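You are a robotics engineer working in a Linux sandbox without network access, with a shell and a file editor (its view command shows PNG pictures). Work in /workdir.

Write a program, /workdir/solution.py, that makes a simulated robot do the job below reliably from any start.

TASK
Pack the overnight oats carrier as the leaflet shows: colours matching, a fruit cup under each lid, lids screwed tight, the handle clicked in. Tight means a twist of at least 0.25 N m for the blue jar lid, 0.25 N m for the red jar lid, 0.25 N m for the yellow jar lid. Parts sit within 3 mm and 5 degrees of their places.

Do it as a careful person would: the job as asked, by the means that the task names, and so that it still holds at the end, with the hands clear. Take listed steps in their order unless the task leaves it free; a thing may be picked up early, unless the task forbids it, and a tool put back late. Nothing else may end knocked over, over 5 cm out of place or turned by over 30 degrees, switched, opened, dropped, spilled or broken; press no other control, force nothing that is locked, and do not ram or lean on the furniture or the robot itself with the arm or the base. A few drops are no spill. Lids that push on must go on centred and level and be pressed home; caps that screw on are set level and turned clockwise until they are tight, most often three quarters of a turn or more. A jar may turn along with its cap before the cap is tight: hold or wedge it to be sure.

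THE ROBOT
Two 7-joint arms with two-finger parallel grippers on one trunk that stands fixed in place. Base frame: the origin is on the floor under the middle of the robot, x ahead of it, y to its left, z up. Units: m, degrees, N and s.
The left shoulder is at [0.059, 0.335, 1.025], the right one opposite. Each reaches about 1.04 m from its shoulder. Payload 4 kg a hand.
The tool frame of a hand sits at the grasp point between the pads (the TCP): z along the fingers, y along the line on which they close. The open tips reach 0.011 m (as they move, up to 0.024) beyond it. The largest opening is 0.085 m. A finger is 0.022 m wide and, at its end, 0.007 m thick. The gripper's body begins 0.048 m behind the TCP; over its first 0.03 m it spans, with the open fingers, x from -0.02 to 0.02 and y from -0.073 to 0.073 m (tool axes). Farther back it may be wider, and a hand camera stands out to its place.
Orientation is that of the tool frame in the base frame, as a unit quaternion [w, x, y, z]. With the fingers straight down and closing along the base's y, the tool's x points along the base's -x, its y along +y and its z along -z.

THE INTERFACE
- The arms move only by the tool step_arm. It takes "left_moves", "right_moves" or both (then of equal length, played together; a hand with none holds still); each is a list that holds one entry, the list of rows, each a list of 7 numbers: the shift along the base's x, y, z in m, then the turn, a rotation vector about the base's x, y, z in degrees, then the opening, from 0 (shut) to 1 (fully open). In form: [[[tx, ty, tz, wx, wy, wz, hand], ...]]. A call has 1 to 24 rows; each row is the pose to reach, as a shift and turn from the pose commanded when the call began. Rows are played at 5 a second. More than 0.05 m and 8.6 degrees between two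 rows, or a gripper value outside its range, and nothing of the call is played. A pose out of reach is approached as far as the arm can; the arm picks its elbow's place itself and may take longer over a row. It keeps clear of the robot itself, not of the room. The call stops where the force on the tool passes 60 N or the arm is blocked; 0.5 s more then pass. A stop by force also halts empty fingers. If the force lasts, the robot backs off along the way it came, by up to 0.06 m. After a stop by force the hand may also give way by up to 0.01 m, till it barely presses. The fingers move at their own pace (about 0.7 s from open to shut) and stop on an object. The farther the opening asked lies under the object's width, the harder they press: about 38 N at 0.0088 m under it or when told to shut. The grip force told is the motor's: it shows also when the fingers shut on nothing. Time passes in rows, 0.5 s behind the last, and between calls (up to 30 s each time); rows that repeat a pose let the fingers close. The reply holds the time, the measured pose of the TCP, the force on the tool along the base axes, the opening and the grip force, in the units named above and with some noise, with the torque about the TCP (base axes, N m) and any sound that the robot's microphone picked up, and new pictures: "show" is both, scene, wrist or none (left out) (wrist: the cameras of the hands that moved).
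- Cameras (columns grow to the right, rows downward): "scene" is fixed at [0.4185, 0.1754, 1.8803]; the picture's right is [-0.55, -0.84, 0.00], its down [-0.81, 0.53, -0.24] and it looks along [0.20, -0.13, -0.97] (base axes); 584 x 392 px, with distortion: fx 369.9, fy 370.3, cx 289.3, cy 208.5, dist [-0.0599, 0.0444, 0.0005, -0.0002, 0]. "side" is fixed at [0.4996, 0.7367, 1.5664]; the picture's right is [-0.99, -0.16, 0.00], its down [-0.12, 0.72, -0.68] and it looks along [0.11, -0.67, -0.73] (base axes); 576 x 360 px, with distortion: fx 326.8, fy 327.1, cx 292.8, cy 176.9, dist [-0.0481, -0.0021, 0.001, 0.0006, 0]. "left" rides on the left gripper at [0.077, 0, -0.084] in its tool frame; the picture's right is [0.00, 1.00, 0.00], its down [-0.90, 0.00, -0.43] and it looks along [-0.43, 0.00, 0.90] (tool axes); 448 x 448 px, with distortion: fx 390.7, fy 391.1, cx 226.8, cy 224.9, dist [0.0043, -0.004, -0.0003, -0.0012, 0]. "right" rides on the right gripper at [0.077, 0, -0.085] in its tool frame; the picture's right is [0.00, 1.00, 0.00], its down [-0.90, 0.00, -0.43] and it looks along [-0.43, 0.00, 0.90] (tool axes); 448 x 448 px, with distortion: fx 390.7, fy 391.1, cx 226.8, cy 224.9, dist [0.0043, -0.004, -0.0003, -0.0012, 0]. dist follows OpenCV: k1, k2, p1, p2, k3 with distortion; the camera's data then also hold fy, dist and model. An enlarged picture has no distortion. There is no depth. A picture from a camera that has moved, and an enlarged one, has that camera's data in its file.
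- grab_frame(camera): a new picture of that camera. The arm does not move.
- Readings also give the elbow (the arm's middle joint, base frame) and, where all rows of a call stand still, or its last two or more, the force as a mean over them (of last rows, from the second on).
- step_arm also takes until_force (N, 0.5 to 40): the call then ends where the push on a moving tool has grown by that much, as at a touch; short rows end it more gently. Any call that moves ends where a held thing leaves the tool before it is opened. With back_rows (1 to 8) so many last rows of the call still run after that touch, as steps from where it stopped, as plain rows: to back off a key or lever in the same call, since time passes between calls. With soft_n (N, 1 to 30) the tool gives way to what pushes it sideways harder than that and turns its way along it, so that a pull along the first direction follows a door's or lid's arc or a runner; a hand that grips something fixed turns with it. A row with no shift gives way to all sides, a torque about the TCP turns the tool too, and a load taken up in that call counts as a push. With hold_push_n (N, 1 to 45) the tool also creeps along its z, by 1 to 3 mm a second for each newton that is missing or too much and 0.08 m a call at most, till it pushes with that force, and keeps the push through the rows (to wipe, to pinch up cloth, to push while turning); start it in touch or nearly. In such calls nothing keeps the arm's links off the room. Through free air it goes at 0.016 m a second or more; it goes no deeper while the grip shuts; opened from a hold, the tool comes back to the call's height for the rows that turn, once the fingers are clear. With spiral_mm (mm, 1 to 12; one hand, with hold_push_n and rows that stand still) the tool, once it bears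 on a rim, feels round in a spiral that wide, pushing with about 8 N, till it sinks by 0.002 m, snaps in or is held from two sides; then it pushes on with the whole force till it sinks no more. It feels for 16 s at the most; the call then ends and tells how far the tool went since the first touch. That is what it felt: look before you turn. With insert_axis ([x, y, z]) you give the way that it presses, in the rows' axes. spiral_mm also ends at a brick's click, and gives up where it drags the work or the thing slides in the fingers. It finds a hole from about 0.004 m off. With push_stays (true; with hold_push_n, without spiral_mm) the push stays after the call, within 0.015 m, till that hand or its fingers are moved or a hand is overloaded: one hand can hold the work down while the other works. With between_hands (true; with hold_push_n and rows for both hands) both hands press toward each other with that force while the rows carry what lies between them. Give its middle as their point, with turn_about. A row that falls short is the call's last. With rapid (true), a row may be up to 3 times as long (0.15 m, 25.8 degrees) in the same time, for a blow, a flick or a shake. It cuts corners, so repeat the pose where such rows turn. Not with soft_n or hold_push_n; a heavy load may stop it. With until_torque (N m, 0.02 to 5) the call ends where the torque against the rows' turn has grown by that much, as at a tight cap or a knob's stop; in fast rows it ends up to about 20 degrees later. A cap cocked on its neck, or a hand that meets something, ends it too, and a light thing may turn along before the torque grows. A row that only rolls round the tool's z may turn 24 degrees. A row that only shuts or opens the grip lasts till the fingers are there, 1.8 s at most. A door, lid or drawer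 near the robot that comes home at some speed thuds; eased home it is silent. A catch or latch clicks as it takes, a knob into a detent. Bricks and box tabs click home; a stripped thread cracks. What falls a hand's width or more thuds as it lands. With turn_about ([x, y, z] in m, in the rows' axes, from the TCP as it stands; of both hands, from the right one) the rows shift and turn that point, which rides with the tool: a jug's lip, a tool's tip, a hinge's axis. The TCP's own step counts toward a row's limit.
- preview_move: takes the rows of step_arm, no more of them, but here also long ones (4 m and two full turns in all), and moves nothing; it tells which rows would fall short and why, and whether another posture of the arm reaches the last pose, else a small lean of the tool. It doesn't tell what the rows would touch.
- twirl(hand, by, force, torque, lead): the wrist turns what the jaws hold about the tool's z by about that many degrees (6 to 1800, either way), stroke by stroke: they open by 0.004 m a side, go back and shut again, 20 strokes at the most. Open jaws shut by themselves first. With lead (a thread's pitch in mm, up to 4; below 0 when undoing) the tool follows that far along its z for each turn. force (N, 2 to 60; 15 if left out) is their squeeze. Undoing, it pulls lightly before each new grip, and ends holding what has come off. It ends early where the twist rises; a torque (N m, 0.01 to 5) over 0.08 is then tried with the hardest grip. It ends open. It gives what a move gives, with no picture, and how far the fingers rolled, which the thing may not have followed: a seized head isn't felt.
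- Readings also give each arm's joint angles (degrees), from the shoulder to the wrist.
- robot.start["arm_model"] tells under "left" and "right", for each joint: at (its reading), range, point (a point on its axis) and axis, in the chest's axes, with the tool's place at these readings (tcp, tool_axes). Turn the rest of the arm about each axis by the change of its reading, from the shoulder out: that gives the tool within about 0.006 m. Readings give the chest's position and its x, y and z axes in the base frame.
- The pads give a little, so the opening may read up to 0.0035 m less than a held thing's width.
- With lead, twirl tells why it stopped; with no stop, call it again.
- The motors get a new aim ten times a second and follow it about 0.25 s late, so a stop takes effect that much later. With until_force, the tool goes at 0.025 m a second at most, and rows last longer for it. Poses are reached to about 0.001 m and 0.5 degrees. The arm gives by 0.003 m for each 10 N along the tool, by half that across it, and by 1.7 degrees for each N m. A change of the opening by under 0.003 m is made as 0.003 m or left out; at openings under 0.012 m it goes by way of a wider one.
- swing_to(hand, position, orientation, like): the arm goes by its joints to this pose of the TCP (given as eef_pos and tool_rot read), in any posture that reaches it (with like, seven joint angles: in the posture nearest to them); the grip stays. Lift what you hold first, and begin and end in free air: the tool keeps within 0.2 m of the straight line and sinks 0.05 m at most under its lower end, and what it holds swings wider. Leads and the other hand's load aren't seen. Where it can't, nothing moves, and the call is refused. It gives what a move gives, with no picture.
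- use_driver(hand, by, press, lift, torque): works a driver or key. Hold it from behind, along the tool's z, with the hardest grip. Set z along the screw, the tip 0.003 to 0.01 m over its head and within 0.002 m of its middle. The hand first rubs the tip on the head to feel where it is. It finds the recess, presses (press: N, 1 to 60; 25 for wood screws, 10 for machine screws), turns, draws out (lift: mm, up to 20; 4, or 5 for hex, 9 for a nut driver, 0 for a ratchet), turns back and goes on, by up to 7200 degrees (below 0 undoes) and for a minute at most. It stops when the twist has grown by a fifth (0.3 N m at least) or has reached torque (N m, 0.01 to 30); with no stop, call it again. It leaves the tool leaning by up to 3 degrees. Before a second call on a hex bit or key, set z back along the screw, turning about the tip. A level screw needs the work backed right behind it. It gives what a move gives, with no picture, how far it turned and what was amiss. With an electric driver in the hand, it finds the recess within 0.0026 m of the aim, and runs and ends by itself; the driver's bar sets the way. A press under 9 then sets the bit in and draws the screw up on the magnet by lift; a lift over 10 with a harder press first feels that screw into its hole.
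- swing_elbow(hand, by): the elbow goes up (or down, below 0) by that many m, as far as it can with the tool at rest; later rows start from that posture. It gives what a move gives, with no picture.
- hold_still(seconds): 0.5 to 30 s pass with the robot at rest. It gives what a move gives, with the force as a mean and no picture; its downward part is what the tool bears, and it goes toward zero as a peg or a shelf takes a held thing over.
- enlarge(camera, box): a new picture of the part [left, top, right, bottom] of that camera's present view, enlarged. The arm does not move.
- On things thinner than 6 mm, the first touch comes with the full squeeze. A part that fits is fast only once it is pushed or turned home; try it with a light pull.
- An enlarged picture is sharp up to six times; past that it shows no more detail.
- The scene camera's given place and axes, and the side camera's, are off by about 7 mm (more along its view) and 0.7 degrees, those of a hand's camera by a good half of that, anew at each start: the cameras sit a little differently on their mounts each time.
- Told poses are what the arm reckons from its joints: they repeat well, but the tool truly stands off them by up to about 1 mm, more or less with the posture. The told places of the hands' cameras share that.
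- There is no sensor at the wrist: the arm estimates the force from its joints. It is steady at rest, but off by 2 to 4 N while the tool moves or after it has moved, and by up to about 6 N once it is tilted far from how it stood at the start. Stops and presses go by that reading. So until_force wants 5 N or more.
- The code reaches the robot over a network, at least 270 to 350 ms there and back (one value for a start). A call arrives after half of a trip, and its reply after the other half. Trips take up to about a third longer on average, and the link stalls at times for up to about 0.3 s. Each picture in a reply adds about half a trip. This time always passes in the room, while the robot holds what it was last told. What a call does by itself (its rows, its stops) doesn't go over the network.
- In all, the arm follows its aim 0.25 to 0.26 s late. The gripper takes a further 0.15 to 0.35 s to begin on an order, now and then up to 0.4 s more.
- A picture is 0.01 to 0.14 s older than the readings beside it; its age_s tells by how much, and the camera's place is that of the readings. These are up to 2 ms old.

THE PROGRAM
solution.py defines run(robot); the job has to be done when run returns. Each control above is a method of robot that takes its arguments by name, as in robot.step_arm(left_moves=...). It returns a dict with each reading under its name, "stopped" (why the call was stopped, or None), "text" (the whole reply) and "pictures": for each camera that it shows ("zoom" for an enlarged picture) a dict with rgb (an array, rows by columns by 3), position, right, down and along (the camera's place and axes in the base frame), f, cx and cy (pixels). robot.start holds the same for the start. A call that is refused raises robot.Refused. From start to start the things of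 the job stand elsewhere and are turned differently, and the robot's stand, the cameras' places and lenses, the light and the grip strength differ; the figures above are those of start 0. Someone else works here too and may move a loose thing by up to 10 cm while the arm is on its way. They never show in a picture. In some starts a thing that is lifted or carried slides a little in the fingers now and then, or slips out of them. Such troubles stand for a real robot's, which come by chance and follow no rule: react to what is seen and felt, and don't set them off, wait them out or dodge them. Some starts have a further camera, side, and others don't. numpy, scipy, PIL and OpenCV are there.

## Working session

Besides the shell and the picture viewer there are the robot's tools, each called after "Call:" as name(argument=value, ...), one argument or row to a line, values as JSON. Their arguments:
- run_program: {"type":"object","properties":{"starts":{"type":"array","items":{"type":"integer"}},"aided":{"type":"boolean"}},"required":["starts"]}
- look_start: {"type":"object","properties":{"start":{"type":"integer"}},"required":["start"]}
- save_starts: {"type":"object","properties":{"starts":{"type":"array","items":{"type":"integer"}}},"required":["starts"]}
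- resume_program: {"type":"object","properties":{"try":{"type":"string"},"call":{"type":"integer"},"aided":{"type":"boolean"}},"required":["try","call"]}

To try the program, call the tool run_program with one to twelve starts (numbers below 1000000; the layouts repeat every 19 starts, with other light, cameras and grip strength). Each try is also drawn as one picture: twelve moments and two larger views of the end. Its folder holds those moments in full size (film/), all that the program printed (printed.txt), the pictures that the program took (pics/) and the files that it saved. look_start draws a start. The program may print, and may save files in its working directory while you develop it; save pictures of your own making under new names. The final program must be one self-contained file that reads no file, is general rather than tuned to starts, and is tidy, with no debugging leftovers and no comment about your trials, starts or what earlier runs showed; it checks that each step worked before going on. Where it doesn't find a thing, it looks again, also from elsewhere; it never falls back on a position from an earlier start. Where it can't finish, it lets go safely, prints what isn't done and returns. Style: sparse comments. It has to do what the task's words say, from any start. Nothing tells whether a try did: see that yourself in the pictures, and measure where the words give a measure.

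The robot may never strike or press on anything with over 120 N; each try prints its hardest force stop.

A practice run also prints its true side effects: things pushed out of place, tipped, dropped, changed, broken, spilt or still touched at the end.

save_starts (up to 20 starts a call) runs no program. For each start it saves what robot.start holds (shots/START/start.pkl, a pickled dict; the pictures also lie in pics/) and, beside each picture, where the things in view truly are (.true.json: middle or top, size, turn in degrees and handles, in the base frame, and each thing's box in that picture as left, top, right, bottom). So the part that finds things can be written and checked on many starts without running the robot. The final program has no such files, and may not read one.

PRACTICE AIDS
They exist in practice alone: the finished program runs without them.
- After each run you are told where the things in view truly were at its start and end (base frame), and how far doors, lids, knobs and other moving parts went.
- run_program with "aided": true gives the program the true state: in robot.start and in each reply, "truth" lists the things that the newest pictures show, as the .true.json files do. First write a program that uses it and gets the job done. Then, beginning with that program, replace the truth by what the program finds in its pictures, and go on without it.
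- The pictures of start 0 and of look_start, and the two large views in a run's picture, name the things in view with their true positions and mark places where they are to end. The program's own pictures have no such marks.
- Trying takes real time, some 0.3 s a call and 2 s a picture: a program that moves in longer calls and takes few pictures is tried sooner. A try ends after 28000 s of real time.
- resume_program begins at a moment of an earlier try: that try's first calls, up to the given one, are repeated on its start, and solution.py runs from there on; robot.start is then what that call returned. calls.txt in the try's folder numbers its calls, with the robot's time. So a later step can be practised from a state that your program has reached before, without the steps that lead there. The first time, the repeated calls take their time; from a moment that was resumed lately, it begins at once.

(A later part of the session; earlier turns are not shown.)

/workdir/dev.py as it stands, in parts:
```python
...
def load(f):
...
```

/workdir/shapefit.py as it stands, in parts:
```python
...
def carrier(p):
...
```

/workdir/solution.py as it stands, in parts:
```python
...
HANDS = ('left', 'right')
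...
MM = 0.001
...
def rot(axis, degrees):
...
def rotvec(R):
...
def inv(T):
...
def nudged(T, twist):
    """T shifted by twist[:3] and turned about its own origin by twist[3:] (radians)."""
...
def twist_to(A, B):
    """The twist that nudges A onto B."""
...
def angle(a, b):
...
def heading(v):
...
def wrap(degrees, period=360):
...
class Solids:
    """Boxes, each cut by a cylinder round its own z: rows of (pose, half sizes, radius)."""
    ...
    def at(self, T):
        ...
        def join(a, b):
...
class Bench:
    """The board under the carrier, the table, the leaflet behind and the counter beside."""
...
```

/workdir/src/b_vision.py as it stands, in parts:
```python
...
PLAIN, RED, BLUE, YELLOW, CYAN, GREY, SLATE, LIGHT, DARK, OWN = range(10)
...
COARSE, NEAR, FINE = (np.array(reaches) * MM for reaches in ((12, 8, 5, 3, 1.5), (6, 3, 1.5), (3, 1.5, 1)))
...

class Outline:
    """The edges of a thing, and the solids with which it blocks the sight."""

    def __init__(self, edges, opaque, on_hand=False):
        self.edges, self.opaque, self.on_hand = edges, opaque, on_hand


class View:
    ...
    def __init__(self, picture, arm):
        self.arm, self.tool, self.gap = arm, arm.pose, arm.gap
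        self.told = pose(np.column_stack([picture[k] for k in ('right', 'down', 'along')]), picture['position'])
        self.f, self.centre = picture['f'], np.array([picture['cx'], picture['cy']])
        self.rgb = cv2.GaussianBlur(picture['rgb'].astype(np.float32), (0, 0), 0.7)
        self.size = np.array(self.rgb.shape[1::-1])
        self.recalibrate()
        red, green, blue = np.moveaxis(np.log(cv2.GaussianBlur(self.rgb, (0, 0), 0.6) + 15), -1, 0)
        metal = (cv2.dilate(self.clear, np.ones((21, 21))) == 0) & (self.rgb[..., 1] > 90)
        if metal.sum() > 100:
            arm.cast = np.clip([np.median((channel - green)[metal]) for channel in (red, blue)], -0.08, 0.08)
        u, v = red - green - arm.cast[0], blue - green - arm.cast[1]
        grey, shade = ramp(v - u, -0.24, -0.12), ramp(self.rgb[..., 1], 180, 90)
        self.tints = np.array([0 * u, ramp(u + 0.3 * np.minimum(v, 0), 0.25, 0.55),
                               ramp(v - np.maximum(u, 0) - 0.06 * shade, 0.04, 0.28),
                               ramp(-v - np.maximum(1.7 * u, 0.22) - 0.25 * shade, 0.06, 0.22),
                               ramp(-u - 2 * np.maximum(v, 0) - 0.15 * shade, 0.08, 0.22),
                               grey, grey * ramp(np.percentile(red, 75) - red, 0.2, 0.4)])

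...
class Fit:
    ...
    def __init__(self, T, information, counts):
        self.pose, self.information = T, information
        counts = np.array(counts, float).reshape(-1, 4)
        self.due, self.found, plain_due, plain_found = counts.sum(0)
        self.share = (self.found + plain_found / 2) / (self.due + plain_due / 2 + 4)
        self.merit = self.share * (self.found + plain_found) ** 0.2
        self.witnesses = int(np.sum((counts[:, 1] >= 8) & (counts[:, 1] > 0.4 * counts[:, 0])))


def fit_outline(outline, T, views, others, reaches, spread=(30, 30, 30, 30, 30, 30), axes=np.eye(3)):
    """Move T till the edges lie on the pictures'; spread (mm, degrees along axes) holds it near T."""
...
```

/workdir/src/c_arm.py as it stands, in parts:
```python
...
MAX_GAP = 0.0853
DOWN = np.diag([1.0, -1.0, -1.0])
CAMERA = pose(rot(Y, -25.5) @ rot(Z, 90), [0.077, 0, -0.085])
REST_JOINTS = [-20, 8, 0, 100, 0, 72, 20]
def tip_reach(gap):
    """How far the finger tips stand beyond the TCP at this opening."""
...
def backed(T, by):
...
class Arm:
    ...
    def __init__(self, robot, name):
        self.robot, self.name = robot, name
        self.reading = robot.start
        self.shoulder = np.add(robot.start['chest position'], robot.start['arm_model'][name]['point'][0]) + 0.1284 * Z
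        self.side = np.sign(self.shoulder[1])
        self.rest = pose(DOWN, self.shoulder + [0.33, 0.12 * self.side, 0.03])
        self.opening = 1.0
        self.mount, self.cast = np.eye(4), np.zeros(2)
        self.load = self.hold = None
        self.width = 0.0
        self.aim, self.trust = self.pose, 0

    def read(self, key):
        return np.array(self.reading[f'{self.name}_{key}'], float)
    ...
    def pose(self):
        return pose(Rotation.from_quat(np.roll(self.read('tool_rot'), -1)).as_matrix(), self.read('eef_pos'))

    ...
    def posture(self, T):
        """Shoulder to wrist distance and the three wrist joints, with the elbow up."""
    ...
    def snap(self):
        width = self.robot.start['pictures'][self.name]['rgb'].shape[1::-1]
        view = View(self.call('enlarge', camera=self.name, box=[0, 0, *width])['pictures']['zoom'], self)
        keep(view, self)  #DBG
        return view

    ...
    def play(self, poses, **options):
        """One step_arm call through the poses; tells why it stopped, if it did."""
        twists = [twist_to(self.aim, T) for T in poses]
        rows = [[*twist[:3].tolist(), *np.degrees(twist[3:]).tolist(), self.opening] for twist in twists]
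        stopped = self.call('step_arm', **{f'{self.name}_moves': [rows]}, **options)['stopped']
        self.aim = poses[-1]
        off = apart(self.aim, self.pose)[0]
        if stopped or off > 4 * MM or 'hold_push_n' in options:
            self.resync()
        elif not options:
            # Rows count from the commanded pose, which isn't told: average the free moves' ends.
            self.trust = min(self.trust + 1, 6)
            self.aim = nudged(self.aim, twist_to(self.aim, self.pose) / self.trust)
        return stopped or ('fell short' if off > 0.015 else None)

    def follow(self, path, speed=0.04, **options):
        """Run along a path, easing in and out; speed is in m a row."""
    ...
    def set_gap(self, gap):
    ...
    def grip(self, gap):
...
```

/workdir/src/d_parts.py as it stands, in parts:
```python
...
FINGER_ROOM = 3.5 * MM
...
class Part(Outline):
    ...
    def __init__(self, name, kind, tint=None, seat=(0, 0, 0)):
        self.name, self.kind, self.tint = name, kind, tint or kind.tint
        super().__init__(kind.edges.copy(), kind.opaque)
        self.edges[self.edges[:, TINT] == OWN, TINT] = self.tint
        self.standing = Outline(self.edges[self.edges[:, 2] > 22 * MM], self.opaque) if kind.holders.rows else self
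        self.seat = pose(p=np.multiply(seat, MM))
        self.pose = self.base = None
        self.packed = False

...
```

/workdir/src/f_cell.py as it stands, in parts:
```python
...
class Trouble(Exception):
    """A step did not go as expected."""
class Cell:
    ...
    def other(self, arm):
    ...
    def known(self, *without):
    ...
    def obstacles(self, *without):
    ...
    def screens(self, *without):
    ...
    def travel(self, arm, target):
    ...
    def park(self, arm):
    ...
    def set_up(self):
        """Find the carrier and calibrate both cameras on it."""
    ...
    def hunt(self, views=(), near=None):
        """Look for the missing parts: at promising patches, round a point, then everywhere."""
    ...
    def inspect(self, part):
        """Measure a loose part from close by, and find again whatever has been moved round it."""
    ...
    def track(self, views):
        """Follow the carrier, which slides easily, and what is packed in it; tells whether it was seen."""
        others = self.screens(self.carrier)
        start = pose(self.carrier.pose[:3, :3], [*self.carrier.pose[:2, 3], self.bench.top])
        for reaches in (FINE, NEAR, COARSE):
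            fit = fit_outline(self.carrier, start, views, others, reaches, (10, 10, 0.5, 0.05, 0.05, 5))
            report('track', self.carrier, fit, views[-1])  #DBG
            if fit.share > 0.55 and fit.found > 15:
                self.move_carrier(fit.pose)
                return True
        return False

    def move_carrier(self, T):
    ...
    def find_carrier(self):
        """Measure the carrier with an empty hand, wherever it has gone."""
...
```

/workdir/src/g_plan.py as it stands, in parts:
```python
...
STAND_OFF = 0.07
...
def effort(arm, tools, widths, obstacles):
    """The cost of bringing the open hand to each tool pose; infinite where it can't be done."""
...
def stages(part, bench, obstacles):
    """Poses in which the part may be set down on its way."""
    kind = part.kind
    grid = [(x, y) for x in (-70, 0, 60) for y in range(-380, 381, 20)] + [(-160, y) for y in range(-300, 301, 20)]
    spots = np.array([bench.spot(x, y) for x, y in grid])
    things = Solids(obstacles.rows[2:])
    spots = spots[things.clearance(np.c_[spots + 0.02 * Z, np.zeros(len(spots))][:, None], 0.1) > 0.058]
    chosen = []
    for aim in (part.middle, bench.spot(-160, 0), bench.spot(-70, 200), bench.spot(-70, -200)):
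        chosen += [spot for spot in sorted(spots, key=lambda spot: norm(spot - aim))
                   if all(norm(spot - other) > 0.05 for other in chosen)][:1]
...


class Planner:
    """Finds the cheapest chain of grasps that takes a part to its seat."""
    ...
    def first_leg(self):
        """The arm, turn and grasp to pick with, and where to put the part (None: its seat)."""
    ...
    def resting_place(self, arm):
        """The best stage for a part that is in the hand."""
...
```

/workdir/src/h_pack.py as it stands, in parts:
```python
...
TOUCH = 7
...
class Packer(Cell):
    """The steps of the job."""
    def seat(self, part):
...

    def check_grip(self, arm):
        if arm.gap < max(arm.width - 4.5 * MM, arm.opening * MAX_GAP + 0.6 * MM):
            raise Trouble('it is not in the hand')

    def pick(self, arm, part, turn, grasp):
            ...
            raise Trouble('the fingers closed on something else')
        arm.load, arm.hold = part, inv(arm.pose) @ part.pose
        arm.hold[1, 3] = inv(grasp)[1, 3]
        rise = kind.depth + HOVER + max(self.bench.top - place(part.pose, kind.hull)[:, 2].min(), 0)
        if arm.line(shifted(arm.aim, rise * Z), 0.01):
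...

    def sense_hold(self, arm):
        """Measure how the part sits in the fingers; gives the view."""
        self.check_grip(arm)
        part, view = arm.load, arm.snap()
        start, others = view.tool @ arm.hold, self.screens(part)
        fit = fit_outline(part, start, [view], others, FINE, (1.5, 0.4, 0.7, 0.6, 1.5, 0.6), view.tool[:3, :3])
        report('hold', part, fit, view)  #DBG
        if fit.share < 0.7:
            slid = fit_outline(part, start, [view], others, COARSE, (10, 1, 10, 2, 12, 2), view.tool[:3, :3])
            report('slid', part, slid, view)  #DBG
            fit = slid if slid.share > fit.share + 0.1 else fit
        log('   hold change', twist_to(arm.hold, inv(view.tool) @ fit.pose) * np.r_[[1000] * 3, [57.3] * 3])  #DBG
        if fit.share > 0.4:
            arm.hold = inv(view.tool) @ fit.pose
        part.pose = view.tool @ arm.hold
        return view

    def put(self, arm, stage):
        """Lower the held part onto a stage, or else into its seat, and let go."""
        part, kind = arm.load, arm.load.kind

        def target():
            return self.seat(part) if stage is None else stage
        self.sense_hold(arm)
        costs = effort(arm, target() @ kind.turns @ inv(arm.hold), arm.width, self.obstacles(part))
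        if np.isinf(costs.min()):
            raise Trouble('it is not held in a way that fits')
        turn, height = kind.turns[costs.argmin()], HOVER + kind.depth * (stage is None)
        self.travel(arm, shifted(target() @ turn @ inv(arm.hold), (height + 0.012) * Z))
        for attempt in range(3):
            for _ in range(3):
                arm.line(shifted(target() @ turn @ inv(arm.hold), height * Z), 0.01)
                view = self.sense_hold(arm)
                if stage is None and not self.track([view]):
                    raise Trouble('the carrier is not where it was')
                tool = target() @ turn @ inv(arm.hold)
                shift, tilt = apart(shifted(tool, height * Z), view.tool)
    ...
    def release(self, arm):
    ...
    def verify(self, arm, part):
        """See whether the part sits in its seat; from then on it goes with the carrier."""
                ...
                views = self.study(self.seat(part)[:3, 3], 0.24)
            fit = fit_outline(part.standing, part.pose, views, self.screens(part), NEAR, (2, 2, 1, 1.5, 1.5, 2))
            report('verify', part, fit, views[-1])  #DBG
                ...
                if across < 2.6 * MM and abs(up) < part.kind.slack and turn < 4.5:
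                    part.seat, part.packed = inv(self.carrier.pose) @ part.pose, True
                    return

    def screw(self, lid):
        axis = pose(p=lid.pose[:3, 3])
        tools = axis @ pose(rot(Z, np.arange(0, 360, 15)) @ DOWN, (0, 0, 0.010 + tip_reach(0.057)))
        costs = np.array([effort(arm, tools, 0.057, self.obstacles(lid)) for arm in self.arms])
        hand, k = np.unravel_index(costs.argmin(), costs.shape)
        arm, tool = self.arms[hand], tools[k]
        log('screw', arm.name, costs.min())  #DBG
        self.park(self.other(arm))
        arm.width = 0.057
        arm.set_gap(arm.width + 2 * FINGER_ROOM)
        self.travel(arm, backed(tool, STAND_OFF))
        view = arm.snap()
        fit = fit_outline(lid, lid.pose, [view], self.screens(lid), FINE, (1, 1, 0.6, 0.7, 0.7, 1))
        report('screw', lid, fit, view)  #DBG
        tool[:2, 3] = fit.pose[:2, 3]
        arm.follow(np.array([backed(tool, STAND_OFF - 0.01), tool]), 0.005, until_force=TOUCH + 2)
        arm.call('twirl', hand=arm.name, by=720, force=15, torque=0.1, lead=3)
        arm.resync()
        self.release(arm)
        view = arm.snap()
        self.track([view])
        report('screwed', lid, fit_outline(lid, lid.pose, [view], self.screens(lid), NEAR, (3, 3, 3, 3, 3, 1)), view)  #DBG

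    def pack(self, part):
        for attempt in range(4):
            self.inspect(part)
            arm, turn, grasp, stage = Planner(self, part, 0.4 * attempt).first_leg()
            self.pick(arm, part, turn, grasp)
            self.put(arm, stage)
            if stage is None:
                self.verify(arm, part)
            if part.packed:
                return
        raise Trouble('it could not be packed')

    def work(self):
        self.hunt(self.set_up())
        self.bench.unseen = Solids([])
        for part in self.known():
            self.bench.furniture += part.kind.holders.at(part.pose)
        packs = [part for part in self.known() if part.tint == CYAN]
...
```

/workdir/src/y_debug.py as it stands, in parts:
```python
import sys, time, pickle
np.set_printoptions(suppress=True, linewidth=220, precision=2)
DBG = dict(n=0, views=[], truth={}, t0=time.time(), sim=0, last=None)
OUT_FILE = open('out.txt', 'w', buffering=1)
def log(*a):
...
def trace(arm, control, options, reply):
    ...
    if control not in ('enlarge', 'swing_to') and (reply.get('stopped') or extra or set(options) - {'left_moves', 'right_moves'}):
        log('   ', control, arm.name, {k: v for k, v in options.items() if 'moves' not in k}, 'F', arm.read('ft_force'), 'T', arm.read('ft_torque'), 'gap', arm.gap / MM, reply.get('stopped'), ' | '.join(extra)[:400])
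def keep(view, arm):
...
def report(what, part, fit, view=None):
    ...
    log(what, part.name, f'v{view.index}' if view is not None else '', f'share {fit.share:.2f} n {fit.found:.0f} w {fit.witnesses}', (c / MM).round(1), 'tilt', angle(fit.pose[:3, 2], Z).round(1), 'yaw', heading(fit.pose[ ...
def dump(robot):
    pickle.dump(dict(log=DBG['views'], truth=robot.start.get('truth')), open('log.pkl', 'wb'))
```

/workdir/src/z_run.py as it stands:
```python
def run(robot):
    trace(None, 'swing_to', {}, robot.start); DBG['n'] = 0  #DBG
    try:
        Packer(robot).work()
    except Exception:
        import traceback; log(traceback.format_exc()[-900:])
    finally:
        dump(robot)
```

```bash
cd /workdir && python3 - <<'EOF'
from off import *
D=pickle.load(open('runs/012_start12/log.pkl','rb'))['log']
for h in HANDS:
    R=[l['tool'][:3,:3].T@np.column_stack([l['pic'][k] for k in ('right','down','along')]) for l in D if l['hand']==h]
    print(rotvec(Rotation.from_matrix(R).mean().as_matrix()@CAMERA[:3,:3].T))
EOF
python3 - <<'EOF'
import os; os.chdir('/workdir')
def sub(f,a,b):
    s=open(f).read(); assert a in s,(f,a); open(f,'w').write(s.replace(a,b))
sub('src/b_vision.py',"""        self.arm, self.tool, self.gap = arm, arm.pose, arm.gap
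        self.told = pose(np.column_stack([picture[k] for k in ('right', 'down', 'along')]), picture['position'])
""","""        self.arm, self.gap, self.told = arm, arm.gap, camera_pose(picture)
        self.tool = self.told @ inv(CAMERA)
""")
sub('src/b_vision.py',"class Outline:","""def camera_pose(picture):
    return pose(np.column_stack([picture[k] for k in ('right', 'down', 'along')]), picture['position'])


class Outline:""")
sub('src/b_vision.py',"""        self.due, self.found, plain_due, plain_found = counts.sum(0)
        self.share = (self.found + plain_found / 2) / (self.due + plain_due / 2 + 4)
        self.merit = self.share * (self.found + plain_found) ** 0.2
""","""        self.due, self.found = counts[:, :2].sum(0) + counts[:, 2:].sum(0) / 2
        self.share = self.found / (self.due + 4)
        self.merit = self.share * self.found ** 0.2
""")
sub('src/c_arm.py',"[0.077, 0, -0.085])","[0.0768, 0, -0.0847])")
sub('src/c_arm.py',"""        self.aim, self.trust = self.pose, 0

    def read""","""        self.bias = (camera_pose(robot.start['pictures'][name]) @ inv(CAMERA))[:3, 3] - self.read('eef_pos')
        self.aim, self.trust = self.pose, 0

    def read""")
sub('src/c_arm.py',"""        return pose(Rotation.from_quat(np.roll(self.read('tool_rot'), -1)).as_matrix(), self.read('eef_pos'))""",
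"""        R = Rotation.from_quat(np.roll(self.read('tool_rot'), -1)).as_matrix()
        return pose(R, self.read('eef_pos') + self.bias)""")
sub('src/c_arm.py',"""        keep(view, self)  #DBG
""","""        # The camera's place is steadier than the readings, and the commanded pose isn't told at all.
        self.bias = self.bias + (view.tool - self.pose)[:3, 3] / 10
        self.trust = min(self.trust + 1, 5)
        log('   aim', twist_to(self.aim, view.tool) * np.r_[[1000] * 3, [57.3] * 3], self.trust, self.bias / MM)  #DBG
        self.aim = nudged(self.aim, twist_to(self.aim, view.tool) / self.trust)
        keep(view, self)  #DBG
""")
sub('src/c_arm.py',"""        elif not options:
            # Rows count from the commanded pose, which isn't told: average the free moves' ends.
            self.trust = min(self.trust + 1, 6)
            self.aim = nudged(self.aim, twist_to(self.aim, self.pose) / self.trust)
""","")
sub('src/f_cell.py',"""        for reaches in (FINE, NEAR, COARSE):
            fit = fit_outline(self.carrier, start, views, others, reaches, (10, 10, 0.5, 0.05, 0.05, 5))
            report('track', self.carrier, fit, views[-1])  #DBG
            if fit.share > 0.55 and fit.found > 15:""","""        for reaches, play in ((FINE, 1.5), (NEAR, 5), (COARSE, 15)):
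            fit = fit_outline(self.carrier, start, views, others, reaches, (play, play, 0.5, 0.05, 0.05, play / 2))
            report('track', self.carrier, fit, views[-1])  #DBG
            if fit.share > 0.55 and fit.found > 25:""")
sub('src/g_plan.py',"""    kind = part.kind
    grid =""","""    kind = part.kind
    if part.holder is not None:
        yield part.holder
    grid =""")
sub('src/d_parts.py',"self.pose = self.base = None","self.pose = self.base = self.holder = None")
s=open('src/h_pack.py').read()
a=s.index("    def sense_hold"); b=s.index("    def put(")
s=s[:a]+'''    def sense_hold(self, arm):
        """Measure how the part sits in the fingers, where it may have slid; gives the view."""
        self.check_grip(arm)
        part, view = arm.load, arm.snap()
        others, axes, held = self.screens(part), view.tool[:3, :3], view.tool @ arm.hold
        fit = fit_outline(part, held, [view], others, FINE, (0.7, 0.3, 0.7, 0.4, 0.8, 0.4), axes)
        report('hold', part, fit, view)  #DBG
        if fit.share < 0.62:
            tips = pose(p=(0, 0, tip_reach(arm.gap) - 0.008))
            slides = (view.tool @ tips @ pose(rot(Y, turn), (x * MM, 0, z * MM)) @ inv(tips) @ arm.hold
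                      for x in (-8, -4, 0, 4, 8) for z in (-4, 0, 4, 8, 12) for turn in (-18, -9, 0, 9, 18))
            slid = max((fit_outline(part, T, [view], others, FINE, (4, 0.5, 4, 1, 8, 1), axes) for T in slides),
                       key=lambda fit: fit.merit)
            report('slid', part, slid, view)  #DBG
            fit = slid if slid.share > fit.share + 0.08 else fit
        log('   hold change', twist_to(arm.hold, inv(view.tool) @ fit.pose) * np.r_[[1000] * 3, [57.3] * 3])  #DBG
        if fit.share > 0.4:
            arm.hold = inv(view.tool) @ fit.pose
        part.pose = view.tool @ arm.hold
        return view

    def sense_seat(self, part, view):
        if not self.track([view]):
            raise Trouble('the carrier is not where it was')
        if part.base:
            jar = part.base
            fit = fit_outline(jar, jar.pose, [view], self.screens(jar), FINE[1:], (0.4, 0.4, 0.1, 0.1, 0.1, 1.5))
            report('base', jar, fit, view)  #DBG
            if fit.share > 0.5:
                jar.pose = fit.pose

'''+s[b:]
s=s.replace("""                if stage is None and not self.track([view]):
                    raise Trouble('the carrier is not where it was')
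""","""                if stage is None:
                    self.sense_seat(part, view)
""").replace("HOVER + kind.depth * (stage is None)\n","HOVER + kind.depth * (stage is None or stage is part.holder)\n")
s=s.replace("""        arm.hold[1, 3] = inv(grasp)[1, 3]
""","")
s=s.replace("arm.load, arm.hold = part, inv(arm.pose) @ part.pose","arm.load, arm.hold = part, inv(grasp)")
s=s.replace("NEAR, (2, 2, 1, 1.5, 1.5, 2))","FINE, (1, 1, 0.7, 0.7, 0.7, 1.5))")
s=s.replace("""                    part.seat, part.packed = inv(self.carrier.pose) @ part.pose, True
""","""                    part.packed = True
                    part.seat[2, 3] += up * (part.kind.slack > 3 * MM)
                    self.move_carrier(self.carrier.pose)
""")
a=s.index("    def screw(")
s=s[:a]+'''    def screw(self, lid):
        snapshot(self, 'screw ' + lid.name)  #DBG
        yaws = np.arange(180, -180, -10)
        tools = pose(rot(Z, yaws) @ DOWN, lid.pose[:3, 3] + (0.010 + tip_reach(0.057)) * Z)
        costs = np.array([effort(arm, tools, 0.057, self.obstacles(lid)) for arm in self.arms])
        arm = self.arms[costs.min(1).argmin()]
        rolls = arm.posture(tools)[3]
        tool = tools[np.abs(np.abs(rolls) - 145 + 1e3 * (rolls * np.sign(wrap(rolls[1] - rolls[0])) > 0)).argmin()]
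        log('screw', arm.name, costs.min(1), arm.posture(tool))  #DBG
        self.park(self.other(arm))
        arm.width = 0.057
        arm.set_gap(arm.width + 2 * FINGER_ROOM)
        self.travel(arm, backed(tool, STAND_OFF))
        view = arm.snap()
        fit = fit_outline(lid, lid.pose, [view], self.screens(lid), FINE, (1, 1, 0.6, 0.7, 0.7, 1))
        report('screw', lid, fit, view)  #DBG
        tool[:2, 3] = fit.pose[:2, 3]
        arm.follow(np.array([backed(tool, STAND_OFF - 0.01), tool]), 0.005, until_force=TOUCH + 2)
        push = {BLUE: 8, RED: 20, YELLOW: 35}[lid.tint]
        total = [0]
        def roll(by, step, **o):
            before = arm.pose; n = int(np.ceil(abs(by) / step))
            stopped = arm.play([arm.aim @ pose(rot(Z, by * min(k + 1, n) / n)) for k in range(n + (2 if step < 3 else 0))], **o)
            d = -wrap(heading(arm.pose[:3, 0]) - heading(before[:3, 0]) + by / 2) + by / 2
            total[0] += d * (by > 0)
            log('ROLL', by, round(d, 1), round(total[0], 1), 'z', arm.pose[:3, 3] / MM, 'T', arm.read('ft_torque'), 'F', arm.read('ft_force'), 'j7', arm.read('joint angles')[6], bool(stopped))
            return stopped
        def state():
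            v = arm.snap(); log('TRUTH', [(t['name'], t['yaw'], t['centre']) for t in DBG['last'].get('truth') or [] if 'carrier' in t['name'] or (t['name'].startswith(lid.name.split()[0]) and 'jar' in t['name'])])
        arm.grip(0.048); state()
        for k in range(2): roll(145, 20, hold_push_n=8, until_torque=0.3)
        arm.grip(0.064)
        roll(-290, 20); arm.grip(0.048); state()
        roll(140, 20, hold_push_n=push, until_torque=0.3)
        state()
        for k in range(30):
            roll(5, 2.5, hold_push_n=push)
            if k % 6 == 5: state()
            if abs(arm.read('ft_torque')[2]) > {BLUE: .5, RED: .8, YELLOW: 2}[lid.tint]: break
        state()
        self.release(arm)
        view = arm.snap()
        self.track([view]) or self.find_carrier()
        report('screwed', lid, fit_outline(lid, lid.pose, [view], self.screens(lid), NEAR, (3, 3, 3, 3, 3, 1)), view)  #DBG

    def recover(self, part):
        """After trouble: get empty hands out of the way, and look for a part that has fallen."""
        for arm in self.arms:
            fallen = arm.load and not self.gripping(arm)
            near = arm.pose[:3, 3]
            if fallen or (not arm.load and near[2] < self.bench.top + 0.16):
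                self.release(arm)
            if fallen:
                part.pose = None
                self.hunt(near=np.r_[near[:2], self.bench.top + 0.02])

    def pack(self, part):
        """Get a part into its seat, by way of stages and in spite of mishaps."""
        failures, stage = 0, None
        for _ in range(14):
            try:
                arm = next((arm for arm in self.arms if arm.load), None)
                if arm is None:
                    snapshot(self, 'pack ' + part.name)  #DBG
                    self.inspect(part)
                    arm, turn, grasp, stage = Planner(self, part, 0.3 * failures).first_leg()
                    self.pick(arm, part, turn, grasp)
                elif failures % 2 == 0:
                    stage = Planner(self, part, 0).resting_place(arm)
                self.put(arm, stage)
                if stage is None:
                    self.verify(arm, part)
                if part.packed:
                    return
            except Trouble as trouble:
                print(f'{part.name}: {trouble}')
                log('TROUBLE', part.name, str(trouble)[:150])  #DBG
                failures += 1
                self.recover(part)
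        raise Trouble(f'the {part.name} could not be packed')

    def survey(self):
        self.hunt(self.set_up())
        self.bench.unseen = Solids([])
        for part in self.known():
            if part.kind.holders.rows and angle(part.pose[:3, 2], Z) < 10:
                part.holder = part.pose
                self.bench.furniture += part.kind.holders.at(part.pose)
        packs = [part for part in self.known() if part.tint == CYAN]
        for part, T in zip(packs, sorted((part.pose for part in packs), key=lambda T: -T[1, 3])):
            part.pose = T

    def work(self):
        if not resumed(self):  #DBG
            self.survey()
        for part in self.parts:
            if not part.packed:
                self.pack(part)
            if 'lid' in part.name and not part.tight:
                self.screw(part)
                part.tight = True


'''
s=s.replace("""    def check_grip(self, arm):
        if arm.gap < max(arm.width - 4.5 * MM, arm.opening * MAX_GAP + 0.6 * MM):
""","""    def gripping(self, arm):
        return arm.gap > max(arm.width - 4.5 * MM, arm.opening * MAX_GAP + 0.8 * MM)

    def check_grip(self, arm):
        if not self.gripping(arm):
""")
open('src/h_pack.py','w').write(s)
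sub('src/d_parts.py',"self.packed = False","self.packed = self.tight = False")
sub('src/y_debug.py',"def dump(robot):\n    pickle.dump(dict(log=DBG['views'],","""def snapshot(c, tag):
    import copy
    log('SNAP', tag)
    DBG.setdefault('snaps', {})[DBG['n']] = copy.deepcopy(dict(
        arms=[{k: getattr(a, k) for k in ('opening', 'mount', 'cast', 'width', 'bias', 'aim', 'trust', 'reading') if k != 'reading'} for a in c.arms],
        parts=[{k: getattr(p, k) for k in ('pose', 'seat', 'packed', 'tight', 'holder')} for p in [c.carrier] + c.parts],
        bench=c.bench.pose, n=DBG['n']))
def resumed(c):
    if not RESUME: return False
    for o, d in zip(c.arms + [c.carrier] + c.parts, RESUME['arms'] + RESUME['parts']): o.__dict__.update(d)
    c.bench = Bench(RESUME['bench'] @ pose(p=-39 * MM * X)); c.bench.unseen = Solids([]); DBG['n'] = RESUME['n']
    for p in c.parts:
        if p.holder is not None: c.bench.furniture += p.kind.holders.at(p.holder)
    return True
def dump(robot):
    s = {k: v for k, v in robot.start.items() if k != 'pictures'}
    s['pictures'] = {h: {**robot.start['pictures'][h], 'rgb': np.zeros((448, 448, 0))} for h in HANDS}
    pickle.dump(dict(log=DBG['views'], snaps=DBG.get('snaps'), start=s,""")
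sub('src/y_debug.py',"import sys, time, pickle\n","import sys, time, pickle\nRESUME = None\n")
sub('src/y_debug.py',"reply.get('stopped'), ' | '.join(extra)[:400])","' | '.join(extra).replace('; the commanded pose is now the measured one', '').replace('; the commanded pose now lies on the row\\'s line, as far along as the tool got', '').replace('the force on the tool changed by as much as was asked', 'touch')[:300])")
open('src/z_run.py','w').write('''def run(robot):
    if RESUME: robot.start = {**RESUME['start'], **robot.start, 'pictures': RESUME['start']['pictures']}  #DBG
    trace(None, 'swing_to', {}, robot.start); DBG['n'] = 0  #DBG
    try:
        Packer(robot).work()
    except Exception:
        import traceback; log(traceback.format_exc()[-900:])
    finally:
        dump(robot)
''')
open('build.py','w').write('''import glob,sys,pickle,base64
final='final' in sys.argv
out=''
for f in sorted(glob.glob('src/*.py')):
    if final and 'debug' in f: continue
    out+=''.join(l for l in open(f) if not(final and '#DBG' in l))
if 'resume' in sys.argv:
    D=pickle.load(open(f'runs/{sys.argv[2]}/log.pkl','rb')); S=dict(D['snaps'][int(sys.argv[3])],start=D['start'])
    out=out.replace('RESUME = None','import base64; RESUME = pickle.loads(base64.b64decode(%r))'%base64.b64encode(pickle.dumps(S)))
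open('solution.py','w').write(out.rstrip()+'\\n'); compile(out,'solution.py','exec'); print(len(out.splitlines()),'lines')
''')
EOF
python3 build.py && python3 plan_test.py 011_start0 | tail -3; python3 -m pyflakes solution.py 2>&1 | head
```

```text
[-0.01  0.01 -0.05]
[-0.    0.01 -0.06]
1555 lines
[0 0s 2] plan red spoon right target 0 of 1 cost 1.37 pick 0.43 g 0.08 [  0.    -2.43 106.79] 10.0
[0 0s 2] plan yellow spoon right target 0 of 1 cost 1.06 pick 0.35 g 0.08 [  0.    -2.43 106.79] 10.0
[0 0s 2] plan handle right target 0 of 1 cost 1.03 pick 0.54 g 0.22 [ -3.86  -4.1  145.6 ] 27.99
python3.13: No module named pyflakes
```

Call:
run_program(
  starts=[12,6],
  aided=true,
)

```text
start 12: the program ran to its end; ended at 1197 s after 520 calls; force stops 0; side effects: none; picture: runs/013_start12/film.png
truly, at the start (base frame, m): blue oats jar middle [0.815, 0.382, 0.789], turned -148.0 degrees; blueberry cup middle [0.698, 0.214, 0.767], turned -70.0 degrees; blue picnic spoon middle [0.715, -0.25, 0.806], turned -90.0 degrees; red oats jar middle [0.637, 0.412, 0.789], turned -125.0 degrees; raspberry cup middle [0.694, 0.294, 0.767], turned -2.0 degrees; red picnic spoon middle [0.715, -0.305, 0.806], turned -90.0 degrees; yellow oats jar middle [0.625, 0.2, 0.789], turned -90.0 degrees; banana cup middle [0.71, 0.36, 0.767], turned -90.0 degrees; yellow picnic spoon middle [0.715, -0.195, 0.806], turned -90.0 degrees; ice pack middle [0.658, -0.399, 0.783], turned -130.0 degrees; ice pack middle [0.814, 0.229, 0.783], turned -32.0 degrees; blue jar lid middle [0.584, -0.344, 0.768], turned 6.0 degrees; red jar lid middle [0.608, -0.206, 0.768], turned 131.0 degrees; yellow jar lid middle [0.773, -0.317, 0.768], turned 92.0 degrees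; carry handle middle [0.8, 0.0, 0.826], turned -90.0 degrees; jar carrier middle [0.661, 0.0, 0.771], turned -90.0 degrees
truly, at the end (base frame, m): blue oats jar middle [0.702, 0.066, 0.795], turned 65.0 degrees; blueberry cup middle [0.702, 0.066, 0.829], turned 130.0 degrees; blue picnic spoon middle [0.716, -0.25, 0.806], turned -90.0 degrees; red oats jar middle [0.672, -0.007, 0.795], turned -22.0 degrees; raspberry cup middle [0.672, -0.008, 0.829], turned -59.0 degrees; red picnic spoon middle [0.716, -0.305, 0.806], turned -90.0 degrees; yellow oats jar middle [0.643, -0.08, 0.795], turned 68.0 degrees; banana cup middle [0.642, -0.08, 0.829], turned -31.0 degrees; yellow picnic spoon middle [0.716, -0.195, 0.806], turned -90.0 degrees; ice pack middle [0.726, -0.08, 0.789], turned -112.0 degrees; ice pack middle [0.763, 0.008, 0.789], turned 68.0 degrees; blue jar lid middle [0.702, 0.066, 0.83], turned 60.0 degrees; red jar lid middle [0.672, -0.007, 0.831], turned -79.0 degrees; yellow jar lid middle [0.643, -0.08, 0.831], turned -52.0 degrees; carry handle middle [0.801, 0.0, 0.826], turned -90.0 degrees; jar carrier middle [0.695, -0.016, 0.771], turned -112.0 degrees
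blue spoon: no grasp reaches it
blue spoon: no grasp reaches it
blue spoon: no grasp reaches it
blue spoon: no grasp reaches it
blue spoon: no grasp reaches it
blue spoon: no grasp reaches it
blue spoon: no grasp reaches it
blue spoon: no grasp reaches it
blue spoon: no grasp reaches it
blue spoon: no grasp reaches it
blue spoon: no grasp reaches it
blue spoon: no grasp reaches it
blue spoon: no grasp reaches it
blue spoon: no grasp reaches it

start 6: the program ran to its end; ended at 1134 s after 480 calls; force stops 0; side effects: none; picture: runs/013_start6/film.png
truly, at the start (base frame, m): blue oats jar middle [0.778, 0.201, 0.789], turned -170.0 degrees; blueberry cup middle [0.818, 0.293, 0.767], turned -99.0 degrees; blue picnic spoon middle [0.715, -0.25, 0.806], turned -90.0 degrees; red oats jar middle [0.612, 0.4, 0.789], turned -117.0 degrees; raspberry cup middle [0.72, 0.291, 0.767], turned -2.0 degrees; red picnic spoon middle [0.715, -0.305, 0.806], turned -90.0 degrees; yellow oats jar middle [0.675, 0.208, 0.789], turned -122.0 degrees; banana cup middle [0.709, 0.388, 0.767], turned 147.0 degrees; yellow picnic spoon middle [0.715, -0.195, 0.806], turned -90.0 degrees; ice pack middle [0.684, -0.423, 0.783], turned 6.0 degrees; ice pack middle [0.599, 0.285, 0.783], turned 105.0 degrees; blue jar lid middle [0.582, -0.285, 0.768], turned 150.0 degrees; red jar lid middle [0.625, -0.2, 0.768], turned -90.0 degrees; yellow jar lid middle [0.81, -0.199, 0.768], turned -24.0 degrees; carry handle middle [0.8, 0.0, 0.826], turned -90.0 degrees; jar carrier middle [0.661, 0.0, 0.771], turned -90.0 degrees
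truly, at the end (base frame, m): blue oats jar middle [0.767, 0.01, 0.795], turned 122.0 degrees; blueberry cup middle [0.767, 0.01, 0.829], turned 149.0 degrees; blue picnic spoon middle [0.715, -0.25, 0.806], turned -90.0 degrees; red oats jar middle [0.703, -0.036, 0.795], turned -144.0 degrees; raspberry cup middle [0.702, -0.036, 0.829], turned -73.0 degrees; red picnic spoon middle [0.715, -0.305, 0.806], turned -90.0 degrees; yellow oats jar middle [0.638, -0.08, 0.795], turned 35.0 degrees; banana cup middle [0.638, -0.079, 0.829], turned -126.0 degrees; yellow picnic spoon middle [0.715, -0.195, 0.806], turned -90.0 degrees; ice pack middle [0.684, -0.423, 0.783], turned 6.0 degrees; ice pack middle [0.6, 0.285, 0.783], turned 105.0 degrees; blue jar lid middle [0.767, 0.01, 0.83], turned 128.0 degrees; red jar lid middle [0.703, -0.036, 0.831], turned 96.0 degrees; yellow jar lid middle [0.638, -0.08, 0.831], turned 123.0 degrees; carry handle middle [0.8, 0.0, 0.826], turned -90.0 degrees; packing board middle [0.7, 0.0, 0.757], turned -90.0 degrees
yellow cup: it is not in the hand
left ice pack: no grasp reaches it
left ice pack: no grasp reaches it
left ice pack: no grasp reaches it
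left ice pack: no grasp reaches it
left ice pack: no grasp reaches it
left ice pack: no grasp reaches it
left ice pack: no grasp reaches it
left ice pack: no grasp reaches it
left ice pack: no grasp reaches it
left ice pack: no grasp reaches it
left ice pack: no grasp reaches it
left ice pack: no grasp reaches it
left ice pack: no grasp reaches it
left ice pack: no grasp reaches it
```

```bash
cd /workdir && grep -e ROLL -e TRUTH -e 'screw ' runs/013_start12/out.txt | sed -e 's/^\[[0-9]* [0-9]*s [0-9]*\]//' -e "s/oats //; s/, \[[^]]*\]//g" | awk '/ROLL 5/{n++; if(n%2) next} {print}' | cut -c1-150 | head -90; grep -i -c crack runs/013_start*/out.txt; grep -i -e crack -e sound -e heard runs/013_start*/out.txt | cut -c1-300 | head
```

```text
 SNAP screw blue lid
 screw left [0.06  inf] (np.float64(0.642779618854533), np.float64(0.0), np.float64(68.04325301556428), np.float64(143.55360860664783))
 screw blue lid v63 share 0.59 n 48 w 1 [637.8  78.3 835.2] tilt 0.1 yaw 0.1 err [-0.2  0.3  0.2] 0
 TRUTH [('blue jar', 90.0), ('blue jar lid', -87.0), ('jar carrier', -90.0)]
 ROLL 145 144.8 144.8 z [637.58  77.93 848.5 ] T [0.12 0.07 0.2 ] F [-2.3  0.6  7.6] j7 -23.1 False
 ROLL 145 144.8 289.6 z [638.28  77.53 847.5 ] T [-0.18  0.08  0.18] F [-0.8 -0.7  6.1] j7 116.9 False
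 ROLL -290 -290.2 289.6 z [637.78  77.53 842.3 ] T [ 0.14 -0.09  0.  ] F [-0.2  0.  -0.4] j7 -116.0 False
 TRUTH [('blue jar', 89.0), ('blue jar lid', -16.0), ('jar carrier', -90.0)]
 ROLL 140 139.8 429.4 z [638.56  76.31 842.1 ] T [-0.24  0.14  0.05] F [-1.4  0.1  7.8] j7 11.4 False
 TRUTH [('blue jar', 89.0), ('blue jar lid', -156.0), ('jar carrier', -90.0)]
 ROLL 5 5.1 439.9 z [638.55  76.09 842.1 ] T [-0.14  0.15  0.22] F [-0.9 -0.5  8.2] j7 20.4 False
 ROLL 5 5.1 449.5 z [638.55  76.19 842.  ] T [-0.16 -0.09  0.09] F [-1.7 -1.5  8.8] j7 29.0 False
 ROLL 5 5.4 459.8 z [638.45  76.39 841.9 ] T [0.03 0.08 0.22] F [-2.3 -2.   7.9] j7 38.2 False
 TRUTH [('blue jar', 89.0), ('blue jar lid', 173.0), ('jar carrier', -90.0)]
 ROLL 5 5.0 469.5 z [638.25  76.46 841.8 ] T [-0.24  0.06  0.14] F [-1.8  0.2  7.4] j7 46.9 False
 ROLL 5 5.0 479.6 z [638.05  76.86 841.7 ] T [-0.1   0.2   0.23] F [-1.5 -1.   8.8] j7 55.6 False
 ROLL 5 5.0 489.4 z [638.05  76.96 841.5 ] T [0.22 0.29 0.05] F [-2.7 -1.5  8.7] j7 64.1 False
 TRUTH [('blue jar', 89.0), ('blue jar lid', 144.0), ('jar carrier', -90.0)]
 ROLL 5 5.1 499.5 z [637.82  77.24 841.43] T [0.08 0.56 0.07] F [-2.  -0.4  7.8] j7 73.0 False
 ROLL 5 4.7 509.5 z [638.02  77.34 840.83] T [0.06 0.27 0.18] F [-2.3 -0.5  7.7] j7 81.6 False
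 ROLL 5 5.1 519.4 z [637.62  77.44 840.83] T [0.07 0.2  0.15] F [-2.4  0.3  7.6] j7 90.2 False
 TRUTH [('blue jar', 89.0), ('blue jar lid', 114.0), ('jar carrier', -90.0)]
 ROLL 5 5.1 529.5 z [637.6   77.44 840.75] T [-0.01  0.2   0.17] F [-2.2  0.4  7.6] j7 98.9 False
 ROLL 5 5.1 539.5 z [638.    77.44 840.55] T [0.32 0.38 0.09] F [-2.1  0.4  8.6] j7 107.7 False
 ROLL 5 4.6 549.0 z [637.8   78.14 840.55] T [0.37 0.18 0.39] F [-2.   0.6  7.4] j7 116.0 False
 TRUTH [('blue jar', 86.0), ('blue jar lid', 84.0), ('jar carrier', -90.0)]
 ROLL 5 4.5 558.6 z [639.18  78.52 839.84] T [ 0.16 -0.05  0.55] F [-0.7  0.9  8.2] j7 124.4 False
 TRUTH [('blue jar', 85.0), ('blue jar lid', 81.0), ('jar carrier', -91.0)]
 SNAP screw red lid
 screw right [0.44 0.43] (np.float64(0.678108135882332), np.float64(0.0), np.float64(74.99918355381143), np.float64(140.29486365210823))
 screw red lid v80 share 0.88 n 71 w 1 [638.8  -1.8 834.8] tilt 0.1 yaw -0.5 err [-0.2  1.2 -0.2] 0
 TRUTH [('red jar', 0.0), ('red jar lid', 89.0), ('jar carrier', -90.0)]
 ROLL 145 144.8 144.8 z [638.72  -0.88 849.03] T [0.01 0.01 0.14] F [-2.3 -0.3  7.8] j7 -7.3 False
 ROLL 145 145.0 289.8 z [638.62  -0.58 847.83] T [-0.05  0.29  0.24] F [-1.2 -0.3  6.9] j7 -140.6 False
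 ROLL -290 -289.9 289.8 z [638.92  -1.88 842.03] T [0.01 0.05 0.06] F [-0.4 -0.2  0.3] j7 117.4 False
 TRUTH [('red jar', -1.0), ('red jar lid', 159.0), ('jar carrier', -90.0)]
 ROLL 140 139.6 429.4 z [639.    -0.57 839.03] T [-0.19 -0.04  0.12] F [-5.9 -2.9 18. ] j7 -15.1 False
 TRUTH [('red jar', -1.0), ('red jar lid', 20.0), ('jar carrier', -91.0)]
 ROLL 5 5.3 439.8 z [639.41  -0.15 838.43] T [-0.15  0.3   0.26] F [-5.9 -2.9 20.4] j7 -24.6 False
 ROLL 5 5.1 449.5 z [639.81   0.05 837.93] T [-0.2   0.16  0.21] F [-4.9 -1.8 19.6] j7 -33.3 False
 ROLL 5 5.2 459.7 z [640.11   0.45 837.03] T [-0.18  0.18  0.23] F [-4.5 -2.  20.8] j7 -42.7 False
 TRUTH [('red jar', -1.0), ('red jar lid', -10.0), ('jar carrier', -91.0)]
 ROLL 5 4.9 469.6 z [640.62   0.72 836.58] T [-0.39  0.15  0.15] F [-4.8 -1.6 19.9] j7 -51.9 False
 ROLL 5 4.8 479.4 z [640.72   0.82 836.38] T [-0.28 -0.01  0.11] F [-4.2 -0.9 19.8] j7 -61.0 False
 ROLL 5 5.3 490.0 z [640.52   0.52 835.88] T [-0.46  0.16  0.12] F [-3.3 -0.2 20. ] j7 -70.5 False
 TRUTH [('red jar', -1.0), ('red jar lid', -40.0), ('jar carrier', -91.0)]
 ROLL 5 4.8 499.5 z [640.74   0.44 835.51] T [-0.44  0.11  0.12] F [-3.3  0.6 20.2] j7 -78.9 False
 ROLL 5 4.9 509.4 z [640.54   0.74 835.21] T [-0.3   0.41  0.07] F [-2.7 -0.3 19.9] j7 -88.0 False
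 ROLL 5 4.9 519.5 z [640.74   0.44 834.71] T [-0.22  0.36  0.13] F [-4.  -1.7 19.6] j7 -97.0 False
 TRUTH [('red jar', -1.0), ('red jar lid', -70.0), ('jar carrier', -91.0)]
 ROLL 5 5.0 529.5 z [640.73   0.46 834.33] T [-0.06  0.38  0.18] F [-2.2 -1.8 20.2] j7 -106.0 False
 ROLL 5 5.3 539.7 z [640.83   0.46 833.93] T [-0.18  0.13  0.19] F [-4.8 -1.7 20.3] j7 -115.0 False
 ROLL 5 4.8 549.4 z [640.53   1.16 830.83] T [-0.19  0.29  0.34] F [-3.7 -0.8 19.4] j7 -123.9 False
 TRUTH [('red jar', -1.0), ('red jar lid', -95.0), ('jar carrier', -91.0)]
 ROLL 5 5.0 559.2 z [640.14   0.57 828.75] T [-0.08  0.28  0.42] F [-5.4 -2.1 18.8] j7 -132.7 False
 ROLL 5 4.8 568.8 z [640.74   1.37 825.55] T [-0.02  0.1   0.67] F [-3.5 -2.1 18. ] j7 -141.2 False
 TRUTH [('red jar', -6.0), ('red jar lid', -105.0), ('jar carrier', -92.0)]
 SNAP screw yellow lid
 screw right [ inf 0.08] (np.float64(0.6464457045825147), np.float64(0.0), np.float64(68.72923901747686), np.float64(146.39388566866214))
 screw yellow lid v96 share 0.89 n 71 w 1 [639.8 -76.4 835.1] tilt 0.4 yaw -1.8 err [-0.2  1.6  0.1] 0
 TRUTH [('yellow jar', 88.0), ('yellow jar lid', 64.0), ('jar carrier', -92.0)]
 ROLL 145 144.7 144.7 z [639.84 -76.18 849.88] T [-0.11  0.11  0.11] F [-2.4 -1.6  8.3] j7 -8.3 False
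 ROLL 145 145.0 289.7 z [640.14 -75.98 848.88] T [ 0.17 -0.04  0.06] F [-2.6 -0.7  7.2] j7 -136.9 False
 ROLL -290 -289.8 289.7 z [639.74 -77.08 843.38] T [-0.07 -0.08  0.04] F [-1.2  1.   1.2] j7 121.6 False
 TRUTH [('yellow jar', 87.0), ('yellow jar lid', 134.0), ('jar carrier', -92.0)]
 ROLL 140 47.0 336.7 z [641.74 -77.09 826.27] T [-0.13 -0.01  0.18] F [-1.4 -0.6  2.8] j7 77.5 True
 TRUTH [('yellow jar', 88.0), ('yellow jar lid', 97.0), ('jar carrier', -92.0)]
 ROLL 5 4.5 341.2 z [642.52 -76.17 826.17] T [-0.41  0.41  0.47] F [-8.7 -3.5 32.5] j7 73.4 False
 ROLL 5 5.3 351.2 z [643.72 -75.27 826.07] T [-0.43  0.45  0.47] F [-5.9 -2.4 33.6] j7 64.4 False
 ROLL 5 5.2 361.0 z [643.72 -75.37 825.77] T [-0.2   0.28  0.39] F [-8.2 -4.8 34.8] j7 55.4 False
 TRUTH [('yellow jar', 82.0), ('yellow jar lid', 69.0), ('jar carrier', -94.0)]
 ROLL 5 5.7 371.7 z [644.24 -74.78 817.87] T [-0.05  0.24  0.23] F [-7.5 -3.1 31.4] j7 45.2 False
 ROLL 5 5.0 381.4 z [644.44 -74.28 817.57] T [0.09 0.01 0.28] F [-7.8 -3.4 33.5] j7 36.4 False
 ROLL 5 4.0 390.1 z [645.94 -72.78 817.37] T [-0.09  0.1   0.97] F [-5.7 -2.3 35. ] j7 28.6 False
 TRUTH [('yellow jar', 78.0), ('yellow jar lid', 39.0), ('jar carrier', -98.0)]
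 ROLL 5 4.6 399.4 z [649.33 -74.81 816.88] T [-0.23  0.06  1.31] F [ 0.1 -1.9 34.8] j7 20.6 False
 ROLL 5 5.2 409.7 z [649.43 -74.91 813.68] T [-0.05 -0.24  1.25] F [-0.1 -2.2 33.4] j7 11.5 False
 ROLL 5 5.8 420.6 z [651.03 -73.51 811.88] T [-0.18 -0.31  0.74] F [ 2.4 -0.7 33.1] j7 1.6 False
 TRUTH [('yellow jar', 65.0), ('yellow jar lid', 10.0), ('jar carrier', -111.0)]
 ROLL 5 5.1 430.4 z [653.15 -72.09 810.61] T [-0.33 -0.6   0.91] F [ 3.6  0.9 33.4] j7 -6.9 False
 ROLL 5 4.7 440.4 z [653.45 -72.19 809.61] T [-0.44 -0.46  0.78] F [ 2.6  0.6 34.8] j7 -15.4 False
 ROLL 5 4.8 450.2 z [653.45 -72.39 808.61] T [-0.29 -0.43  0.75] F [ 3.8  1.  34.9] j7 -23.6 False
 TRUTH [('yellow jar', 65.0), ('yellow jar lid', -25.0), ('jar carrier', -111.0)]
 ROLL 5 5.3 460.9 z [652.76 -72.4  807.71] T [-0.23 -0.3   0.52] F [ 3.7  0.9 35.6] j7 -32.7 False
 ROLL 5 4.7 470.5 z [651.06 -72.2  808.11] T [ 0.2  -0.17  0.8 ] F [ 0.7 -0.5 35.4] j7 -40.6 False
 ROLL 5 5.2 481.2 z [650.26 -73.   808.11] T [ 0.25 -0.47  0.37] F [-2.6 -1.6 34.7] j7 -49.4 False
 TRUTH [('yellow jar', 65.0), ('yellow jar lid', -55.0), ('jar carrier', -111.0)]
 TRUTH [('yellow jar', 65.0), ('yellow jar lid', -55.0), ('jar carrier', -111.0)]
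runs/013_start12/out.txt:0
runs/013_start6/out.txt:0
```

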